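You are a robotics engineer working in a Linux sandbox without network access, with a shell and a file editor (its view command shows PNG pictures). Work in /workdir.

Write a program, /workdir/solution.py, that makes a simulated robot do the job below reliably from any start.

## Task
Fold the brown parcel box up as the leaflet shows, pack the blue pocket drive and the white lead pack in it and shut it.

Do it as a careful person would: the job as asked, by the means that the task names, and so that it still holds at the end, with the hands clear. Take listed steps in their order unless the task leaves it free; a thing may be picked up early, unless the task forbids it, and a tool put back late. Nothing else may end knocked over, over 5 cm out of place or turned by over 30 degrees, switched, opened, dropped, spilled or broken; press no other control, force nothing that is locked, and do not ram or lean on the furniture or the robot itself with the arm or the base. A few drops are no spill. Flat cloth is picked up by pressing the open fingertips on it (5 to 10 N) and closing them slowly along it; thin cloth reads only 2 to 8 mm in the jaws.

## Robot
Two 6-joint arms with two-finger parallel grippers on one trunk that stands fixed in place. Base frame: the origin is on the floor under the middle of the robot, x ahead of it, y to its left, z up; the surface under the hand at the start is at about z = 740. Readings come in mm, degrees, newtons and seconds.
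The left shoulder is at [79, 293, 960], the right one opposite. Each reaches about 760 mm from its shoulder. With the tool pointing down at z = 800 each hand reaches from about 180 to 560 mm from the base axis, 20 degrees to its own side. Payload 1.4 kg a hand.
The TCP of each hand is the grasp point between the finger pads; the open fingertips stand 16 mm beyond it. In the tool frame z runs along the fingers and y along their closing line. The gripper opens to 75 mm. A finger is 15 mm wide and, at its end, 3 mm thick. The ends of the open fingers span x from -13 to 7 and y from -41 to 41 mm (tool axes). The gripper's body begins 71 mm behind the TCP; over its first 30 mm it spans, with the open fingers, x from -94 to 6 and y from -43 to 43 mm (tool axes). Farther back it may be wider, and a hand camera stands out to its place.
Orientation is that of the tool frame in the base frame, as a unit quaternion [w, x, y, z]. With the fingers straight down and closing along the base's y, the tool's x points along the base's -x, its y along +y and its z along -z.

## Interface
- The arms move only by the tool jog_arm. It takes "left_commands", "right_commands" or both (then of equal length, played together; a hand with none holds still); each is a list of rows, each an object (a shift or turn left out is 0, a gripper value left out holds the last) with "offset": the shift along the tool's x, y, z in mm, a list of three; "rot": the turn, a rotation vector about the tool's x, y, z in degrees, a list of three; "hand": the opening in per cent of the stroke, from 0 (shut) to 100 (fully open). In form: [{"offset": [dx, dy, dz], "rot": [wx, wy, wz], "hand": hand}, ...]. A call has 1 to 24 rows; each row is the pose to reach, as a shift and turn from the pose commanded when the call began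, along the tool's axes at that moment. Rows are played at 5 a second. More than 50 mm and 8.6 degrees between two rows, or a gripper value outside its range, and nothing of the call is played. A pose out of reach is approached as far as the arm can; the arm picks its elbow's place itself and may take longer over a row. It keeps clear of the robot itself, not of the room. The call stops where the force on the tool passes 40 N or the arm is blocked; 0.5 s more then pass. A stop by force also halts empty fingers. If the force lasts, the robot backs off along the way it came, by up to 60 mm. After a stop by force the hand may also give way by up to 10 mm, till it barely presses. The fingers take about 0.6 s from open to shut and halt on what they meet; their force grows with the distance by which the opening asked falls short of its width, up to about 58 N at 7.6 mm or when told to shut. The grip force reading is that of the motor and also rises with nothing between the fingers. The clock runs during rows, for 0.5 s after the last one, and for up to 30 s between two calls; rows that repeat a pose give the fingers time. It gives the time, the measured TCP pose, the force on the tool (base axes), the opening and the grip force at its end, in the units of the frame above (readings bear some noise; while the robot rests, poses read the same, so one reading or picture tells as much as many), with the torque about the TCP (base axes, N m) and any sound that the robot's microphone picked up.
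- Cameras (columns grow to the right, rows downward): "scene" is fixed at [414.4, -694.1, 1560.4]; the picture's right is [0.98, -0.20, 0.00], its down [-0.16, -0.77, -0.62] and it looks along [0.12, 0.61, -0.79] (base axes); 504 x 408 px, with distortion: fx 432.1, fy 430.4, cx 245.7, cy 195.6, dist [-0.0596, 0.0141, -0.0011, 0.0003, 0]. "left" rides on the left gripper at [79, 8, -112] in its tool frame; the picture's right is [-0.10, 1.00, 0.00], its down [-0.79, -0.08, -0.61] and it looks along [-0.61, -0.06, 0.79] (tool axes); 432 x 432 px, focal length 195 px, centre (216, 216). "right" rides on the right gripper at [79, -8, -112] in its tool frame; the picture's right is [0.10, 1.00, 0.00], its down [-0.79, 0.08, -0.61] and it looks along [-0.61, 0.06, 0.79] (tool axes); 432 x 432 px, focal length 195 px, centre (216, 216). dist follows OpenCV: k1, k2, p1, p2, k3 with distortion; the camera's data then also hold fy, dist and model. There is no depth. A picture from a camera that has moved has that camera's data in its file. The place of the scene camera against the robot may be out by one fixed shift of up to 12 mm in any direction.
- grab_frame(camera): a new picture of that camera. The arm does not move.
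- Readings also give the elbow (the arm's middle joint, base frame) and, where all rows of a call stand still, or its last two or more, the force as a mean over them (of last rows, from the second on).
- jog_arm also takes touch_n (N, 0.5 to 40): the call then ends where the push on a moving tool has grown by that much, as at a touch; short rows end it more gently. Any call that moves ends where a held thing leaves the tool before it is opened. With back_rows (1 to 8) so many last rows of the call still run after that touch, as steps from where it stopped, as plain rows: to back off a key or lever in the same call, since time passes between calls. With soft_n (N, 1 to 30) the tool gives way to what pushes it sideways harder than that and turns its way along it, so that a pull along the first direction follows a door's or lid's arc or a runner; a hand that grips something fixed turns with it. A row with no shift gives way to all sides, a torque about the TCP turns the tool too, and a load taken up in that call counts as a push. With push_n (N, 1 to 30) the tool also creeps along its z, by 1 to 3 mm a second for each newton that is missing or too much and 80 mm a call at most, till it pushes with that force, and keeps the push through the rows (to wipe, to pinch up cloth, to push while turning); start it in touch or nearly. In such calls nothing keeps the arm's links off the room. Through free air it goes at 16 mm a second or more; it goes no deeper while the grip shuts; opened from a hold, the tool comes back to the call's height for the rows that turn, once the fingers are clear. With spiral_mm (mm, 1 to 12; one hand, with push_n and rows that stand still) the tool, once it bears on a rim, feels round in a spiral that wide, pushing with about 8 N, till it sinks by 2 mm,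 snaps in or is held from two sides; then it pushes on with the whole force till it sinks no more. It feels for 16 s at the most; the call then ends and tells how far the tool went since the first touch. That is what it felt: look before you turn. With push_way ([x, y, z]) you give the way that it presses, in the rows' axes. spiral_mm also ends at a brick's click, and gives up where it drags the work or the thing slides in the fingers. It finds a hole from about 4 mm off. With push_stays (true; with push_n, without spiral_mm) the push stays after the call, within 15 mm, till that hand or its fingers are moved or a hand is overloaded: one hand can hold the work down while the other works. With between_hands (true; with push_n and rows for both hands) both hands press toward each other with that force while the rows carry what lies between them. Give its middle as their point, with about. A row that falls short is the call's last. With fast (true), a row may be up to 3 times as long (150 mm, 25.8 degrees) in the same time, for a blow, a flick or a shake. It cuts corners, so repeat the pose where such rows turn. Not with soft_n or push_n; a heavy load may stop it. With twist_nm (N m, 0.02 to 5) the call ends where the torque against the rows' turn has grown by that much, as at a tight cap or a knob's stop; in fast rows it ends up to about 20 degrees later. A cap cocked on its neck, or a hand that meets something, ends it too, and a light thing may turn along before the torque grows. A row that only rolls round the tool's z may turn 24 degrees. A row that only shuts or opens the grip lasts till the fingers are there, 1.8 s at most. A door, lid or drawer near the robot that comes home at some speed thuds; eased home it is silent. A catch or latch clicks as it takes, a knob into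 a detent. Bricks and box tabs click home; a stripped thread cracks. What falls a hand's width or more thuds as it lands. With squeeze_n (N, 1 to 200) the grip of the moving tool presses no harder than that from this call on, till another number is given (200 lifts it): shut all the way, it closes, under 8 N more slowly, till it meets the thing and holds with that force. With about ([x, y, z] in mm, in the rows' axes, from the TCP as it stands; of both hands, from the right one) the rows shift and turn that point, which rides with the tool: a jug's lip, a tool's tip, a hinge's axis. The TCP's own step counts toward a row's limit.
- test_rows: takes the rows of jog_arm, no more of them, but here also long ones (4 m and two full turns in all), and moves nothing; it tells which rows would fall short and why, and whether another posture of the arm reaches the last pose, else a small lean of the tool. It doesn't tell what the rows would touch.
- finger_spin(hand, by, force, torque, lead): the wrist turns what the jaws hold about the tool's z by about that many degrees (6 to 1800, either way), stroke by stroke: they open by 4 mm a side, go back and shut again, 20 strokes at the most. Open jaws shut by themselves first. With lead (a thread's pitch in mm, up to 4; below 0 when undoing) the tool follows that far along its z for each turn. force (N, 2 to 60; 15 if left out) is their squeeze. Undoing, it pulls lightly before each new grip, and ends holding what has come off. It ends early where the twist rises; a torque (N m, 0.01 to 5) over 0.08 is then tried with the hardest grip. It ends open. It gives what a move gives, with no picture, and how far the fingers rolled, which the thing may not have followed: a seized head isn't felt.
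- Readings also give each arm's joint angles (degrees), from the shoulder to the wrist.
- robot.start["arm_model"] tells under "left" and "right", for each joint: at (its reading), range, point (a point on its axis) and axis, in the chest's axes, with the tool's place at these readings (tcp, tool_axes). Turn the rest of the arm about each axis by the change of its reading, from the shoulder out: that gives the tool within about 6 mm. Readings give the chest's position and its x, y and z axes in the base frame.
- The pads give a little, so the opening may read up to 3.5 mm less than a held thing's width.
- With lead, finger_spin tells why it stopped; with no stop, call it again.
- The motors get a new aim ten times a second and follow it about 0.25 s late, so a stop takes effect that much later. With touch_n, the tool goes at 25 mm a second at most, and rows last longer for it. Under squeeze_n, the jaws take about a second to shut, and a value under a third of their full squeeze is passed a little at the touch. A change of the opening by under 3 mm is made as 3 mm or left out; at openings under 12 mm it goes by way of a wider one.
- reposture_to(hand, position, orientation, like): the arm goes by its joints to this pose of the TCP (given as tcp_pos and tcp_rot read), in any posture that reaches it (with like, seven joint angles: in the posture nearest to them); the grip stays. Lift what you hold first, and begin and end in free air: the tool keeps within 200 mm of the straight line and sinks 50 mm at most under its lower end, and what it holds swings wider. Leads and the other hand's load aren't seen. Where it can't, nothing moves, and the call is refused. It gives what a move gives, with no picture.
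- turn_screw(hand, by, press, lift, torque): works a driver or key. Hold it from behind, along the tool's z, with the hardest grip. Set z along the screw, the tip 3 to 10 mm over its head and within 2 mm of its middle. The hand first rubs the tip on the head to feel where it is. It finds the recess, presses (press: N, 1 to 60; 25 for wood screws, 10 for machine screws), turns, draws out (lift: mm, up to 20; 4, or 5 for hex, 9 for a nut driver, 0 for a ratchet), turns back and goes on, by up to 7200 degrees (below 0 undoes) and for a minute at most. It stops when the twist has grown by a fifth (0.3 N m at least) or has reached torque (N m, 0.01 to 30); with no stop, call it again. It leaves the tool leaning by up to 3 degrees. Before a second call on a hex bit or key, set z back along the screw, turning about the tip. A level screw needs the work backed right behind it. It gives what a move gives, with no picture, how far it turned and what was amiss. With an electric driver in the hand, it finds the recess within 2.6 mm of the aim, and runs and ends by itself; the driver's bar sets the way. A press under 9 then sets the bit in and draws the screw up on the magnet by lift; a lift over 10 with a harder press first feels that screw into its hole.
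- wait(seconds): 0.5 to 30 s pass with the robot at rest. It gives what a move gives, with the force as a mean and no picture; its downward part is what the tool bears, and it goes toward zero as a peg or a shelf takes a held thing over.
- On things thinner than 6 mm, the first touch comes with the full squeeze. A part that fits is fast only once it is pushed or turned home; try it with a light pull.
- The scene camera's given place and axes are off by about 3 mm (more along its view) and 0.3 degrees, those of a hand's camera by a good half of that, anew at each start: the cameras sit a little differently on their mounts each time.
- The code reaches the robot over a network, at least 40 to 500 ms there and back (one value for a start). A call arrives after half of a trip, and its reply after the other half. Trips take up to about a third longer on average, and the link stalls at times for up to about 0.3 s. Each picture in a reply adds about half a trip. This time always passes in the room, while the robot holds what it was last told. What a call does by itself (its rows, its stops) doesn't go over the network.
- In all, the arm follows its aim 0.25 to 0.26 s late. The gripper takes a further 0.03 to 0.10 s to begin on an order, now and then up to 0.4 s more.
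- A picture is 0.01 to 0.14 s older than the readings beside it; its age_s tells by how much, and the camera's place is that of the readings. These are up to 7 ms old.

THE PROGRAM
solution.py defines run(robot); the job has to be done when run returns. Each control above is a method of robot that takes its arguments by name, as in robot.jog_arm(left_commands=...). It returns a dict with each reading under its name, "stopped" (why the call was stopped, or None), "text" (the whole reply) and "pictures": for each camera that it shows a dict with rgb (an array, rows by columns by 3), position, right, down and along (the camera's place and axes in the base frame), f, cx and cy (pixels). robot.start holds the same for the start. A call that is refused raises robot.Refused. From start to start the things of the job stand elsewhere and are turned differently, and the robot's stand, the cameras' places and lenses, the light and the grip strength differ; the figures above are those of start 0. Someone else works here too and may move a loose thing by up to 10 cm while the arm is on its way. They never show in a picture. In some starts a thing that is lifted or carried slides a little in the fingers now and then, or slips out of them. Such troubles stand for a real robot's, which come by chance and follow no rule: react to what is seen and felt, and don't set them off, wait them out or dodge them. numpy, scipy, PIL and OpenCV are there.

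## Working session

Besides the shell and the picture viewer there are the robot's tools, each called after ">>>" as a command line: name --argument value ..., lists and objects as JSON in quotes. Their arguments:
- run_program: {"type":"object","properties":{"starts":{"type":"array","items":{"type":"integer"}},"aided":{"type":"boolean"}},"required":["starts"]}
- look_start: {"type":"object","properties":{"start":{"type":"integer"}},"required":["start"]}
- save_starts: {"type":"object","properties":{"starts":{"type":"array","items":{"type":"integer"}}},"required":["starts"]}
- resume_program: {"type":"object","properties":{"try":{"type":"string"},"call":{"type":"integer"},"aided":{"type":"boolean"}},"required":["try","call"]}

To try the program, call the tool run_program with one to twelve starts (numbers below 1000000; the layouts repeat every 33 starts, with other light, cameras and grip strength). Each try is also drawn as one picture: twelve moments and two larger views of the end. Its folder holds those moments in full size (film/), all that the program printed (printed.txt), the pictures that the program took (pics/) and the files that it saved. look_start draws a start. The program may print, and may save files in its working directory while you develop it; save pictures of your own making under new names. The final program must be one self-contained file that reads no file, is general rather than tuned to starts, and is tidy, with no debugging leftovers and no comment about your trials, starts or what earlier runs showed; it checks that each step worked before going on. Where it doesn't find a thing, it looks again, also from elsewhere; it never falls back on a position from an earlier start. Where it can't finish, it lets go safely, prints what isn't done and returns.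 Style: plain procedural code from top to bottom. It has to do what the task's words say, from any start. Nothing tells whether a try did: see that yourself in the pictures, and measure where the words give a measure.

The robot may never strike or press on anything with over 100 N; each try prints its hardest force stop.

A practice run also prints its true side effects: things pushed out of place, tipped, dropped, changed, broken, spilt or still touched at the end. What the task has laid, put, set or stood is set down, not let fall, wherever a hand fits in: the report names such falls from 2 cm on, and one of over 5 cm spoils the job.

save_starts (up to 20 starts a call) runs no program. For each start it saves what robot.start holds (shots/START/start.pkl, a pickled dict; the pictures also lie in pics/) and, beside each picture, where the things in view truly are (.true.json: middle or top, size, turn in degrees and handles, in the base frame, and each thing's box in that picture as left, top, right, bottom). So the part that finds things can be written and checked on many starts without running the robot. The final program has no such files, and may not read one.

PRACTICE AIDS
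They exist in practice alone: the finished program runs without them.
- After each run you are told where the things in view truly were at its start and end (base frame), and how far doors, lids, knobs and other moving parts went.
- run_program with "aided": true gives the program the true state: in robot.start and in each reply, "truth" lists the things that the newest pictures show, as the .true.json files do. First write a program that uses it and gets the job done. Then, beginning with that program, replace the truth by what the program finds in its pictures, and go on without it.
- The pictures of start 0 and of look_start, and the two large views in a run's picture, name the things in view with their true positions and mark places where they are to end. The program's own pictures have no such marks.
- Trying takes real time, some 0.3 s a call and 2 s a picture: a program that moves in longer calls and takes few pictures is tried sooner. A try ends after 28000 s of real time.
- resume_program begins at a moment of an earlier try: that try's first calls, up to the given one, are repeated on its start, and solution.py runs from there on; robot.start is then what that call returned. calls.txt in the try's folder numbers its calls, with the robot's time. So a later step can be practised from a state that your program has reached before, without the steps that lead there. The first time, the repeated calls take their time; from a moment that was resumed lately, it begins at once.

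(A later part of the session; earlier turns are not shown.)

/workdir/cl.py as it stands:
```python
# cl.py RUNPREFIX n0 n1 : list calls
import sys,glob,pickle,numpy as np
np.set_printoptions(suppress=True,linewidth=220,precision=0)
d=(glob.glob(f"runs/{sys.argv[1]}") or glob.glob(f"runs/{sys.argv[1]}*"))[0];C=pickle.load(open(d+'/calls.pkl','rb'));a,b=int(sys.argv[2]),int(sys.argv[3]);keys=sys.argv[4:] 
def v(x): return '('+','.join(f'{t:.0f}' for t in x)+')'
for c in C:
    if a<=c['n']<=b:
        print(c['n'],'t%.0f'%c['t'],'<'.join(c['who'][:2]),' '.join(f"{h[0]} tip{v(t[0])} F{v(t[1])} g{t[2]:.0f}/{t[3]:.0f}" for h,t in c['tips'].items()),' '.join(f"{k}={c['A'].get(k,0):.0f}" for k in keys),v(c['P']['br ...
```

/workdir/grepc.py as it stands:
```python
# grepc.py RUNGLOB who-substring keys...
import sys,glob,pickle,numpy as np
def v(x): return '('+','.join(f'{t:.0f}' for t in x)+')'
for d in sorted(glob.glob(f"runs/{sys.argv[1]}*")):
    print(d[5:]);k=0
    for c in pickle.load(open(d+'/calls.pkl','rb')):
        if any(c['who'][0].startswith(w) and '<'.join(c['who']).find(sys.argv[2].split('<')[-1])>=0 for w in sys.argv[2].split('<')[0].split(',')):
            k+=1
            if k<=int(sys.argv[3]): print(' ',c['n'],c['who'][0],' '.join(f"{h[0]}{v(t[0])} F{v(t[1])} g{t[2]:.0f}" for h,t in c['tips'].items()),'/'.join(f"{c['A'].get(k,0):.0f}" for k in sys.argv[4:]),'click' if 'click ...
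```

```bash
cd /workdir && for a in "33 216 220 side+" "41 170 174 side+" "53 102 106 side-" "53 464 468 flap" "53 507 511 wing+" "35 409 416 wing-"; do set -- $a; echo $1; python3 cl.py 073_start$1 $2 $3 $4 | grep -v travel | cut -c1-170; done; python3 grepc.py '073_start49' 'act,bear<fold_alone' 200 side- side+ flap wing+ wing- | awk '{print $1,$2,$3,$4,$5,$6,$7}' | sed 's/act:11//; s/bear_down:11/b/' | paste -sd' ' | cut -c1-6000
```

```text
33
216 t450 bear_down:1127<act:1157 r tip(78,-1,-2) F(1,1,9) g75/0 side+=66 (369,-84,175,1,0)
217 t455 act:1159<fold_alone:1163 r tip(50,-1,11) F(3,-3,12) g38/0 side+=119 (373,-84,175,1,0)
218 t456 act:1160<fold_alone:1163 r tip(52,1,15) F(1,-0,1) g29/1 side+=108 (387,-88,174,2,0) stopped in row 4 (right hand): the force on the tool passed its limit at 40 N
219 t458 back_off:675<fold_alone:1163 r tip(38,-2,8) F(-3,-4,19) g37/0 side+=102 (402,-89,172,1,0)
220 t462 back_off:675<fold_alone:1163 r tip(63,-1,-7) F(6,-2,25) g75/0 side+=70 (402,-89,172,1,0)
41
170 t373 act:1156<fold_alone:1163 r tip(107,1,-2) F(-0,1,12) g75/0 side+=0 (375,-98,0,1,0)
171 t374 bear_down:1127<act:1157 r tip(107,1,-2) F(2,-1,16) g75/0 side+=0 (375,-98,0,1,0)
172 t376 act:1159<fold_alone:1163 r tip(104,-0,-1) F(1,-1,3) g69/0 side+=0 (373,-99,0,1,0) stopped in row 4 (right hand): the force on the tool passed its limit at 40 N (
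173 t377 back_off:675<fold_alone:1163 r tip(108,-0,-2) F(2,3,19) g75/0 side+=0 (374,-99,0,1,0)
174 t378 back_off:675<fold_alone:1163 r tip(108,-0,-2) F(-0,2,17) g75/0 side+=0 (374,-99,0,1,0)
53
103 t228 act:1156<fold_alone:1163 l tip(-107,-0,-1) F(7,-3,18) g69/0 side-=0 (330,66,-169,1,0)
104 t231 act:1159<fold_alone:1163 l tip(-99,1,21) F(1,-2,2) g52/0 side-=19 (331,67,-169,1,0) stopped in row 16 (left hand): the force on the tool passed its limit at 40 N
105 t235 back_off:675<fold_alone:1163 l tip(-93,-1,2) F(8,3,30) g69/0 side-=0 (331,67,-169,2,1)
106 t238 back_off:675<fold_alone:1163 l tip(-101,-2,50) F(-1,1,-2) g70/0 side-=9 (335,68,-168,2,0)
53
465 t1048 act:1156<fold_alone:1163 r tip(0,293,-1) F(-4,-1,17) g74/0 flap=20 (366,60,-179,2,0)
466 t1049 act:1159<fold_alone:1163 r tip(2,291,0) F(1,0,2) g69/0 flap=20 (366,58,-179,2,0) stopped in row 4 (right hand): the force on the tool passed its limit at 40 N (
467 t1050 back_off:675<fold_alone:1163 r tip(1,292,-2) F(2,-6,21) g74/0 flap=20 (366,59,-179,2,0)
468 t1053 back_off:675<fold_alone:1163 r tip(-0,291,67) F(-1,-1,-1) g75/0 flap=20 (366,59,-179,2,0)
53
508 t1135 act:1156<fold_alone:1163 r tip(83,221,-1) F(-2,-1,16) g75/0 wing+=40 (368,62,-176,2,0)
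509 t1136 act:1159<fold_alone:1163 r tip(82,220,-0) F(-1,-2,3) g69/0 wing+=40 (366,62,-177,2,0) stopped in row 4 (right hand): the force on the tool passed its limit at 4
510 t1138 back_off:675<fold_alone:1163 r tip(83,220,-1) F(-4,0,16) g75/0 wing+=40 (366,62,-176,2,0)
511 t1140 back_off:675<fold_alone:1163 r tip(79,221,80) F(0,-1,-2) g75/0 wing+=40 (366,62,-176,2,0)
35
409 t851 act:1156<fold_alone:1163 r tip(-89,217,-1) F(6,-1,19) g74/0 wing-=11 (383,-79,180,2,0)
410 t856 act:1159<fold_alone:1163 r tip(-71,217,15) F(-1,-0,2) g37/0 wing-=34 (369,-74,177,2,0) stopped in row 16 (right hand): the held thing left the tool; the commande
411 t856 act:1159<fold_alone:1163 r tip(-72,217,16) F(-0,0,-0) g37/0 wing-=34 (369,-74,177,2,0) stopped in row 1 (right hand): the held thing left the tool; the commanded
412 t858 act:1159<fold_alone:1163 r tip(-75,220,15) F(1,-1,4) g39/0 wing-=34 (371,-75,178,2,0) stopped in row 2 (right hand): the force on the tool passed its limit at 49
413 t858 back_off:675<fold_alone:1163 r tip(-72,218,15) F(-4,-0,-1) g39/0 wing-=34 (370,-74,177,2,0)
414 t860 back_off:675<fold_alone:1163 r tip(-72,217,15) F(1,1,1) g39/0 wing-=34 (370,-73,177,2,0)
415 t863 back_off:675<fold_alone:1163 r tip(-80,219,-0) F(-1,-1,4) g53/0 wing-=34 (368,-73,177,2,0) stopped in row 12 (right hand): the force on the tool passed its limit
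416 t865 back_off:675<fold_alone:1163 r tip(-88,220,60) F(-0,-0,-1) g75/0 wing-=34 (368,-73,177,2,0)
073_start49       74 56 r(-107,4,-4) F(-2,0,16) g69 0/0/0/1/0  75 59 r(-88,5,8) F(1,2,21) g43 12/0/0/1/0  76 60 r(-113,1,93) F(6,1,0) g75 12/0/0/1/0  84 56 r(-102,3,-4) F(7,3,16) g75 12/0/0/1/0  85 59 r(-83,5,9) F(-1,3,19) g45 50/0/0/1/0  86 60 r(-104,1,92) F(9,3,-1) g75 26/0/0/1/0  94 56 r(-97,5,-3) F(-1,1,17) g75 26/0/0/1/0  95 59 r(-60,5,-1) F(-2,1,20) g15 132/0/0/1/0  96 60 r(-97,0,93) F(6,1,-1) g75 66/0/0/1/0  103 56 r(-73,-0,-2) F(-1,-1,11) g74 66/0/0/1/0  104 59 r(-48,-1,10) F(-5,-0,12) g38 124/0/0/1/0  105 60 r(-72,-0,19) F(2,2,-1) g75 75/0/0/1/0  106 60 r(-74,-0,95) F(4,2,-1) g75 75/0/0/1/0  111 56 r(-65,-1,-2) F(5,2,11) g75 75/0/0/1/0  112 59 r(-42,-2,12) F(-3,-1,14) g45 125/0/0/1/0  113 60 r(-66,0,19) F(-5,-3,-2) g75 80/0/0/1/0  114 60 r(-66,1,95) F(4,2,-0) g75 80/0/0/1/0  130 56 r(-63,3,-3) F(6,2,12) g75 80/0/0/1/0  131 59 r(-38,3,10) F(-3,-1,12) g44 127/0/0/1/0  132 60 r(-64,0,18) F(-1,-1,0) g75 81/0/0/1/0  133 60 r(-66,1,95) F(4,1,-0) g75 81/0/0/1/0  151 56 r(111,-2,-2) F(-2,-0,12) g70 81/0/0/1/0  152 b27 r(111,-2,-2) F(-0,0,15) g70 81/0/0/1/0  153 59 r(100,-1,18) F(3,-0,2) g44 81/18/0/1/0  154 59 r(97,-2,10) F(-3,1,25) g42 81/15/0/1/0  155 60 r(114,-1,80) F(-1,-0,-1) g75 81/14/0/1/0  161 56 r(105,-3,-2) F(-1,-0,14) g75 81/14/0/1/0  162 59 r(90,-4,13) F(-2,1,14) g44 80/56/0/1/0  163 60 r(104,0,92) F(-4,1,-1) g75 80/30/0/1/0  177 56 r(98,-3,-2) F(1,-2,16) g75 81/30/0/1/0  178 59 r(64,-3,3) F(-3,0,21) g17 81/134/0/1/0  179 60 r(97,0,92) F(-2,1,0) g75 81/67/0/1/0  185 56 r(76,-2,-2) F(2,-1,11) g75 81/67/0/1/0  186 59 r(50,-3,12) F(8,-2,12) g38 81/123/0/1/0  187 60 r(73,0,18) F(-3,1,-2) g75 81/75/0/1/0  188 60 r(74,1,93) F(-3,1,-1) g75 81/75/0/1/0  203 56 r(69,-2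,-2) F(-2,0,11) g75 80/75/0/1/0  204 59 r(45,-3,13) F(8,-1,12) g44 80/124/0/1/0  205 60 r(67,1,18) F(1,-1,-1) g75 80/79/0/1/0  206 60 r(68,1,94) F(-3,1,-0) g75 80/79/0/1/0  221 56 r(68,-4,-2) F(-1,1,13) g75 80/79/0/1/0  222 59 r(44,-3,14) F(4,-1,12) g46 80/124/0/1/0  223 60 r(64,-0,18) F(2,-2,0) g75 80/81/0/1/0  224 60 r(65,-0,94) F(-2,-1,-1) g75 80/81/0/1/0  239 56 r(65,-3,-2) F(-1,0,12) g75 80/81/0/1/0  240 59 r(43,-3,13) F(8,-2,12) g45 80/126/0/1/0  241 60 r(63,0,18) F(-6,1,-2) g75 80/82/0/1/0  242 60 r(65,1,93) F(-2,0,-0) g75 80/82/0/1/0  432 56 r(-1,304,-3) F(-6,-1,15) g60 89/89/0/0/0  433 59 r(0,296,14) F(6,3,2) g35 89/89/19/0/0  434 59 r(-0,296,15) F(1,-0,0) g35 89/89/19/0/0  435 59 r(-0,296,7) F(1,-0,25) g34 89/89/14/0/0  436 60 r(0,317,82) F(-4,0,-0) g75 89/89/14/0/0  442 56 r(0,295,-3) F(-3,-0,15) g75 89/89/14/0/0  443 59 r(-0,275,10) F(3,1,13) g35 89/89/99/0/0  444 60 r(1,295,93) F(-7,0,-0) g75 89/89/48/0/0  461 56 r(102,222,-2) F(-1,0,15) g62 89/90/48/0/0  462 59 r(87,223,10) F(-3,-1,17) g36 89/90/48/19/0  463 60 r(108,219,92) F(-4,-1,-2) g75 89/90/48/19/0  479 56 r(91,223,-2) F(-1,0,14) g75 89/90/48/19/0  480 59 r(79,223,18) F(1,-1,4) g32 89/90/48/58/0  481 59 r(81,222,20) F(1,-1,1) g32 89/90/48/50/0  482 59 r(80,223,8) F(4,1,20) g30 89/90/47/6/0  483 60 r(95,220,83) F(-1,1,-1) g75 89/90/47/20/0  499 56 r(93,224,-2) F(1,0,16) g75 89/90/47/20/0  500 59 r(68,224,9) F(-1,0,17) g33 89/90/47/106/0  501 60 r(90,220,93) F(-1,0,-1) g75 89/90/47/53/0  517 56 r(78,224,-2) F(-1,0,14) g75 89/90/47/53/0  518 59 r(49,223,6) F(-2,1,22) g28 89/90/47/137/0  519 60 r(77,220,91) F(-1,1,-2) g75 89/90/47/72/0  535 56 r(70,224,-2) F(-1,0,11) g70 89/90/47/72/0  536 59 r(45,224,11) F(-0,-0,13) g39 89/90/47/126/0  537 60 r(70,220,35) F(-6,-1,-3) g75 89/90/47/86/0  538 60 r(70,220,95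) F(-4,-1,-1) g75 89/90/47/86/0  546 56 r(-98,219,-3) F(3,1,14) g61 89/90/47/86/0  547 59 r(-81,220,7) F(2,1,21) g34 89/90/47/86/14  548 60 r(-106,220,92) F(7,2,-1) g75 89/90/47/86/14  554 56 r(-89,220,-3) F(-1,-2,16) g75 89/90/47/86/14  555 59 r(-71,220,11) F(-3,2,16) g46 89/90/47/86/60  556 60 r(-90,220,94) F(5,3,-0) g75 89/90/47/85/32  562 56 r(-84,220,-3) F(9,3,14) g74 89/90/47/85/32  563 59 r(-50,221,2) F(-3,-2,20) g21 89/90/47/85/137  564 60 r(-84,220,93) F(3,2,-1) g75 89/90/47/85/72  570 56 r(-66,219,-2) F(-1,-2,11) g69 89/90/47/85/72  571 59 r(-44,219,11) F(-3,-0,10) g38 89/90/47/85/123  572 60 r(-68,220,36) F(7,3,2) g75 89/90/47/85/84  573 60 r(-69,221,95) F(4,2,1) g75 89/90/47/85/84 
```

```bash
cd /workdir && grep -h "short by" runs/0[4-7]*/out.txt | cut -c1-330 | awk '!s[substr($0,12,60)]++' | head -24; python3 cl.py 073_start55 208 228 side+ | cut -c1-90 | head -8
```

```text
  !! 879.3 ['right hand out of reach, approached as far as the arm can: row 10 (row 10: the arm would meet the other arm; short by 5.0 mm and 1.0 degrees)']
  !! 841.2 ight hand out of reach, approached as far as the arm can: row 6 (row 6: joint 4 at its end (1 is at the shoulder); short by 25.0 mm and 6.0 degrees)']
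  !! 135 ['travel:606', 'view_from:695'] ["right hand out of reach, approached as far as the arm can: row 10 (row 10: the arm would meet the robot's body; short by 12.0 mm and 1.0 degrees)"]
  !! 82 ['travel:606', 'go_to:610'] ["right hand out of reach, approached as far as the arm can: row 6 (row 6: the arm would meet the robot's body; short by 5.0 mm and 1.0 degrees)"]
  !! 84 ['act:1122', 'fold_alone:1127'] ["right hand out of reach, approached as far as the arm can: row 2 (row 2: the arm would meet the robot's body; short by 20.0 mm and 0.0 degrees)"]
  !! 146 ['act:1122', 'fold_alone:1127'] ["right hand out of reach, approached as far as the arm can: row 8 (row 8: the arm would meet the robot's body; short by 10.0 mm and 3.0 degrees)"]
  !! 206 ['back_off:675', 'fold_alone:1163'] ['left hand out of reach, approached as far as the arm can: row 1 (row 1: joint 3, 4 at its end (1 is at the shoulder); short by 26.0 mm and 7.0 degrees)']
  !! 207 ['rise:651', 'view_from:714'] ['left hand out of reach, approached as far as the arm can: row 1 (row 1: joint 3, 4 at its end (1 is at the shoulder); short by 17.0 mm and 0.0 degrees)']
208 t435 back_off:675<fold_alone:1163 l tip(11,65,15) F(7,-6,-6) g75/0 side+=56 (531,3,-16
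209 t436 rise:651<view_from:714 l tip(12,66,16) F(5,-5,-2) g75/0 side+=56 (531,3,-161,1,0)
210 t437 back_off:675<fold_alone:1163 l tip(11,66,17) F(5,-4,-2) g75/0 side+=56 (531,3,-16
211 t438 rise:651<view_from:714 l tip(9,70,21) F(3,-4,3) g75/0 side+=56 (531,3,-161,1,0) l
212 t438 back_off:675<fold_alone:1163 l tip(8,71,21) F(3,-5,4) g75/0 side+=56 (531,3,-161,
213 t439 rise:651<view_from:714 l tip(8,72,22) F(3,-5,2) g75/0 side+=56 (531,3,-161,1,0) l
214 t440 back_off:675<fold_alone:1163 l tip(7,73,25) F(-3,2,8) g75/0 side+=56 (530,4,-161,
215 t441 rise:651<view_from:714 l tip(9,69,22) F(4,-5,-1) g75/0 side+=56 (530,4,-161,1,0) 
```

```bash
cd /workdir && grep -n "short by" runs/0[0-6]*/out.txt runs/0[0-6]*/printed.txt 2>/dev/null | cut -c1-260 | head -20; for r in $(grep -l "short by" runs/05[5-9]*/out.txt runs/06*/out.txt); do echo $r; n=$(grep -m1 "short by" $r | awk '{print $2}'); python3 cl.py $(basename $(dirname $r)) $((n-1)) $((n+2)) | cut -c1-150; done 2>&1 | head -30
```

```text
runs/006_start14/out.txt:1:  !! 8.1 ['left hand out of reach, approached as far as the arm can: row 17 (row 17: the arm would meet the other arm; short by 22.0 mm and 2.0 degrees)']
runs/006_start14/out.txt:2:  !! 9.1 ['left hand out of reach, approached as far as the arm can: row 1 (row 1: the arm would meet the other arm; short by 36.0 mm and 3.0 degrees)']
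runs/008_start14/out.txt:28:  !! 25.1 ['left hand out of reach, approached as far as the arm can: row 6 (row 6: joint 4 at its end (1 is at the shoulder); short by 3.0 mm and 3.0 degrees)']
runs/008_start14/out.txt:34:  !! 27.2 ['left hand out of reach, approached as far as the arm can: row 1 (row 1: joint 4 at its end (1 is at the shoulder); short by 7.0 mm and 3.0 degrees)']
runs/012_start14/out.txt:13:  !! 29.5 ["right hand out of reach, approached as far as the arm can: row 1 (row 1: the arm would meet the robot's body; short by 6.0 mm and 0.0 degrees)"]
runs/015_start14/out.txt:26:  !! 79.9 ["right hand out of reach, approached as far as the arm can: row 5 (row 5: the arm would meet the robot's body; short by 12.0 mm and 0.0 degrees)"]
runs/015_start14/out.txt:27:  !! 80.8 ["right hand out of reach, approached as far as the arm can: row 1 (row 1: the arm would meet the robot's body; short by 5.0 mm and 0.0 degrees)"]
runs/015_start14/out.txt:29:  !! 81.9 ["right hand out of reach, approached as far as the arm can: row 1 (row 1: the arm would meet the robot's body; short by 27.0 mm and 4.0 degrees)"]
runs/015_start14/out.txt:32:  !! 86.6 ["right hand out of reach, approached as far as the arm can: row 6 (row 6: the arm would meet the robot's body; short by 6.0 mm and 3.0 degrees)"]
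runs/015_start14/out.txt:34:  !! 87.6 ["right hand out of reach, approached as far as the arm can: row 1 (row 1: the arm would meet the robot's body; short by 6.0 mm and 5.0 degrees)"]
runs/015_start14/out.txt:35:  !! 88.8 ["right hand out of reach, approached as far as the arm can: row 2 (row 2: the arm would meet the robot's body; short by 3.0 mm and 5.0 degrees)"]
runs/015_start14/out.txt:37:  !! 90.1 ["right hand out of reach, approached as far as the arm can: row 1 (row 1: the arm would meet the robot's body; short by 10.0 mm and 7.0 degrees)"]
runs/015_start14/out.txt:40:  !! 94.3 ["right hand out of reach, approached as far as the arm can: row 6 (row 6: the arm would meet the robot's body; short by 5.0 mm and 2.0 degrees)"]
runs/015_start14/out.txt:42:  !! 95.8 ["right hand out of reach, approached as far as the arm can: row 1 (row 1: the arm would meet the robot's body; short by 6.0 mm and 6.0 degrees)"]
runs/015_start14/out.txt:43:  !! 97.0 ["right hand out of reach, approached as far as the arm can: row 2 (row 2: the arm would meet the robot's body; short by 3.0 mm and 5.0 degrees)"]
runs/015_start14/out.txt:45:  !! 98.6 ["right hand out of reach, approached as far as the arm can: row 1 (row 1: the arm would meet the robot's body; short by 9.0 mm and 7.0 degrees)"]
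runs/015_start14/out.txt:48:  !! 103.3 ["right hand out of reach, approached as far as the arm can: row 6 (row 6: the arm would meet the robot's body; short by 7.0 mm and 3.0 degrees)"]
runs/015_start14/out.txt:50:  !! 104.8 ["right hand out of reach, approached as far as the arm can: row 1 (row 1: the arm would meet the robot's body; short by 5.0 mm and 6.0 degrees)"]
runs/015_start14/out.txt:51:  !! 106.0 ["right hand out of reach, approached as far as the arm can: row 2 (row 2: the arm would meet the robot's body; short by 2.0 mm and 6.0 degrees)"]
runs/015_start14/out.txt:53:  !! 107.1 ["right hand out of reach, approached as far as the arm can: row 1 (row 1: the arm would meet the robot's body; short by 11.0 mm and 8.0 degrees)"]
runs/056_start2/out.txt
82 t182 travel:606<go_to:610 r tip(100,1,60) F(-5,-2,3) g69/0  (326,-21,-169,2,0) right hand out of reach, approached as far as the arm can: row 6 (ro
83 t183 travel:606<go_to:610 r tip(100,1,60) F(-1,4,7) g69/0  (326,-21,-169,2,0) right hand out of reach, approached as far as the arm can: row 1 (row
84 t184 act:1122<fold_alone:1127 r tip(100,1,60) F(-2,3,7) g69/0  (326,-21,-169,2,0) right hand out of reach, approached as far as the arm can: row 2 
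runs/058_start3/out.txt
145 t296 travel:608<go_to:612 r tip(106,1,57) F(-2,0,-0) g70/0  (364,-123,11,1,0)
146 t298 act:1122<fold_alone:1127 r tip(112,3,-1) F(-0,1,7) g70/0  (364,-123,11,1,0) right hand out of reach, approached as far as the arm can: row 8 
147 t300 act:1124<fold_alone:1127 r tip(109,3,-1) F(-0,0,7) g49/4  (362,-123,11,2,0)
148 t302 act:1124<fold_alone:1127 r tip(80,7,12) F(6,-1,10) g42/0  (371,-120,12,1,0)
```

```bash
cd /workdir && python3 grepc.py '07[023]_*' 'front_press<lock' 9 front top inner side+ side- | grep -v "^07.*start22\|start55" | awk '/^07/{printf "\n%s:",$0;next}{printf " %s %s %s %s |",$3,$4,$6,$7}'; echo; grep -h "^== [5678]" runs/073_start{49,58,35,41,53}/out.txt | grep -o "== .\|T[0-9][0-9]" | paste -sd' '; cat f/c_vision.py | sed -n 95,198p
```

```text
070_start0: l(6,-78,47) F(-2,1,25) 90/82/97/89/89  | l(7,-79,47) F(-1,2,25) 90/83/96/89/89  | l(8,-77,89) F(0,-0,-4) 90/83/96/89/89  |
070_start16: l(6,-79,47) F(1,-2,26) 90/80/99/89/89  | l(6,-79,47) F(1,-2,25) 90/80/99/89/89  | l(8,-77,89) F(1,0,-1) 90/80/99/89/89  |
070_start2: l(6,-79,47) F(1,-1,26) 90/81/98/89/89 click | l(7,-79,47) F(-0,-0,24) 90/81/98/89/89  | l(7,-77,89) F(-1,0,-2) 90/81/98/89/89  |
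070_start20: l(6,-78,49) F(-0,0,24) 90/88/91/89/89 click | l(5,-78,49) F(-0,-0,26) 90/90/89/89/89  | l(7,-77,90) F(-1,-0,-2) 89/90/89/89/89  |
070_start3: r(6,-79,48) F(2,-0,22) 90/84/95/89/89  | r(7,-79,48) F(-2,1,25) 90/87/93/89/89  | r(8,-75,88) F(0,-1,-2) 89/87/92/89/89  |
072_start3: r(6,-77,48) F(-2,1,25) 90/90/89/89/89  | r(6,-77,47) F(-1,1,25) 90/91/88/89/89  | r(8,-77,88) F(-0,0,-1) 89/92/88/89/89  |
073_start33: l(6,-79,46) F(-2,-0,24) 90/81/98/89/89 click | l(6,-79,46) F(0,-1,25) 90/81/98/89/89  | l(7,-77,89) F(-0,0,-2) 90/81/98/89/89  |
073_start34: l(6,-78,46) F(1,-0,23) 90/81/98/89/89 click | l(6,-78,46) F(1,-0,24) 90/81/98/89/89  | l(7,-76,87) F(-0,0,-2) 90/81/98/89/89  |
073_start35: l(6,-78,48) F(0,-1,25) 90/83/96/89/89 click | l(6,-78,48) F(0,-1,26) 90/85/94/89/89  | l(6,-77,89) F(-0,1,-1) 89/85/94/89/89  |
073_start41: r(5,-76,47) F(-2,0,23) 90/85/94/89/89  | r(5,-77,47) F(-0,0,26) 90/90/89/89/89  | r(8,-76,88) F(0,-1,-1) 89/90/89/89/89  |
073_start49: l(6,-78,47) F(-1,-0,24) 90/81/98/89/89  | l(6,-78,47) F(-0,-1,23) 90/81/98/89/89  | l(8,-77,88) F(-2,1,-3) 90/81/98/89/89  |
073_start53: l(6,-78,49) F(1,-1,28) 90/90/89/89/89  | l(7,-78,49) F(-3,1,24) 90/90/89/89/89  | l(8,-77,89) F(-0,-1,-2) 89/90/89/89/89  |
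073_start58: l(7,-77,47) F(-1,0,26) 90/80/98/89/89  | l(7,-77,48) F(0,-1,26) 90/80/98/89/89  | l(8,-76,88) F(-2,1,-1) 90/80/98/89/89  |
== 5 T81 == 6 T81 == 7 T81 == 8 T81 == 5 T80 == 6 T80 == 7 T80 == 8 T80 == 5 T85 == 6 T85 == 7 T85 == 8 T85 == 5 T90 == 6 T90 == 7 T90 == 8 T90 == 5 T90 == 6 T90 == 7 T90 == 8 T90
def edges_near(view, colour, uv, across, reach):
    """How many pixels off each point that colour gives way to the background, and whether it does at all."""
    steps = np.arange(-reach - 3, reach + 3.01, 0.5)
    line = uv[:, None] + steps[:, None] * across[:, None]
    own, rgb = sample(view[colour], line), sample(view['rgb'], line)
    beyond = 1 - own if colour == 'card' and reach < 6 else sample(view['table'], line)
    inside = np.maximum(own[:, :-12], own[:, 2:-10])
    outside = np.maximum(beyond[:, 12:], beyond[:, 10:-2])
    hue = rgb - rgb.mean(-1, keepdims=True)
    change = np.linalg.norm(hue[:, 4:-8] - hue[:, 8:-4], axis=-1)
    score = change * (inside > 0.6) * (outside > 0.6) * (1 - 0.5 * np.abs(steps[6:-6]) / reach)
    best, rows = score.argmax(1), np.arange(len(uv))
    window = hue[rows[:, None], best[:, None] + np.arange(13)]
    first, last = window[:, :3].mean(1, keepdims=True), window[:, -3:].mean(1, keepdims=True)
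    share = np.clip(dot(window - last, first - last) / (dot(first - last, first - last) + 1e-6), 0, 1)
    return steps[best] + (share.sum(1) - 0.5) / 2, score[rows, best] > 3


def search_place(views, thing, reach, swing):
    """Shifts the thing to where its outline best parts its colour from the table's, in ever finer steps."""
    frames = panel_frames(thing, thing['angles'])
    while reach > 4:
        step = max(reach / 8, 2.0)
        shifts = lattice(around(reach, step), around(reach, step), around(swing, max(swing / 6, 0.7)))
        poses = on_table(thing['place'] + shifts, thing['flip'])
        score = -np.linalg.norm(shifts * (1, 1, 3), axis=1) / reach
        for view in views:
            which = outline_in(view, thing, inv(view['pose']) @ pose_of(thing), frames)[0][::2]
            V = inv(view['pose']) @ poses
            for side in (1, -1):
                points = thing['points'][which] + side * (step + 1) * thing['normals'][which]
                ahead = placed(frames, thing['owner'][which], points) @ V[:, :3, :3].transpose(0, 2, 1) + V[:, None, :3, 3]
                score += side * sample(view['table'] + view['floor'] - view[thing['colour']], pixels(view, ahead)).sum(1)
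        thing['place'] = thing['place'] + shifts[score.argmax()]
        reach, swing = reach / 5, swing / 4


def search_crease(views, box, name, low, high):
    """Sets a crease to the angle that best explains where card is seen and how its faces are shaded."""
    names = list(box['panels'])
    moving = [names.index(name)]
    moving += [k for k in range(len(names)) if box['panels'][names[k]][0] == name]
    moving += [k for k in range(len(names)) if box['panels'][names[k]][0] in [names[m] for m in moving[1:]]]
    angles, step = np.linspace(low, high, min(21, int(high - low) + 2), retstep=True)
    choices = [panel_frames(box, {**box['angles'], name: angle}) for angle in angles]
    cost = 0.01 * (angles - box['angles'][name])**2
    for view in views:
        row, column = np.nonzero((view['card'] + view['table'] + view['floor'])[::2, ::2])
        card, bright = view['card'][::2, ::2][row, column] > 0, view['bright'][::2, ::2][row, column]
        C = inv(pose_of(box)) @ view['pose']
        rays = np.column_stack([2 * column - view['cx'], 2 * row - view['cy'], 0 * row + view['f']]) @ C[:3, :3].T
        near = np.max([cast(box, frames, C[:3, 3], rays, moving)[1] for frames in choices[::2]], 0) >= 0
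        rays, card, bright = rays[near], card[near], bright[near]
        behind, fixed = cast(box, choices[0], C[:3, 3], rays, set(range(len(names))) - set(moving))
        for i, frames in enumerate(choices):
            depth, face = cast(box, frames, C[:3, 3], rays, moving)
            face = np.where(depth < behind, face, fixed) + 1
            shade = np.bincount(face, bright * card) / (np.bincount(face, card) + 1e-6)
            unlike = np.minimum(((bright - shade[face]) / 0.4)**2, 0.7)
            cost[i] += np.where(card == (face > 0), unlike * card, 1.0).sum()
    box['angles'][name] = angles[cost.argmin()]
    if step > 1.5:
        search_crease(views, box, name, box['angles'][name] - step, box['angles'][name] + step)


def fit_outline(views, thing, reaches, loose=None, place_spread=20.0, camera_spread=(0.12, 0.6)):
    """Fits the thing's place, the loose creases (name: spread) and the cameras' errors to the edges in the views.

    Gives the share of the outline that lies where it should, the thing's pose in each camera, and the slopes."""
    names = list(loose or {})
    n = 3 + len(names)
    spread = np.concatenate([np.array([1, 1, 0.4]) * place_spread, [loose[name] for name in names],
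                             np.tile(np.repeat(camera_spread, 3), len(views))])
    place, angles = thing['place'], thing['angles']

    def state(x):
        x = x * spread
        B = on_table(place + x[:3], thing['flip'])
        bent = {**angles, **{name: angles[name] + change for name, change in zip(names, x[3:n])}}
        cameras = [frame(e[3:], turn(e[:3])) @ inv(view['pose']) @ B for view, e in zip(views, x[n:].reshape(-1, 6))]
        return place + x[:3], bent, panel_frames(thing, bent), cameras

    def misfit(x):
        _, _, frames, cameras = state(x)
        errors = [dot(pixels(view, at(V, placed(frames, owner, points))) - found, across)
                  for view, V, (owner, points, found, across) in zip(views, cameras, matches)]
        errors = np.concatenate(errors) / soft
        return np.concatenate([np.sign(errors) * np.sqrt(np.log1p(errors**2)) * soft, x * 0.7])

    x = np.zeros(len(spread))
    for reach in reaches:
        _, _, frames, cameras = state(x)
        matches, soft, right, wrong = [], max(reach / 5, 0.7), 0, 0
        for view, V in zip(views, cameras):
            which, points, uv, across = outline_in(view, thing, V, frames)
            off, found = edges_near(view, thing['colour'], uv, across, reach)
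            matches.append((thing['owner'][which][found], points[found], (uv + off[:, None] * across)[found], across[found]))
            beside = uv[:, None] + np.array([[-3.0], [3.0]]) * across[:, None]
            astray = (sample(view['table'], beside)[:, 0] > 0.5) | (sample(view[thing['colour']], beside)[:, 1] > 0.5)
            right, wrong = right + (found & (np.abs(off) < 2)).sum(), wrong + (astray & ~found).sum()
        result = least_squares(misfit, x, max_nfev=5)
        x = result.x
    thing['place'], thing['angles'], _, cameras = state(x)
    return right / (right + wrong + 5), cameras, result.jac / spread
```

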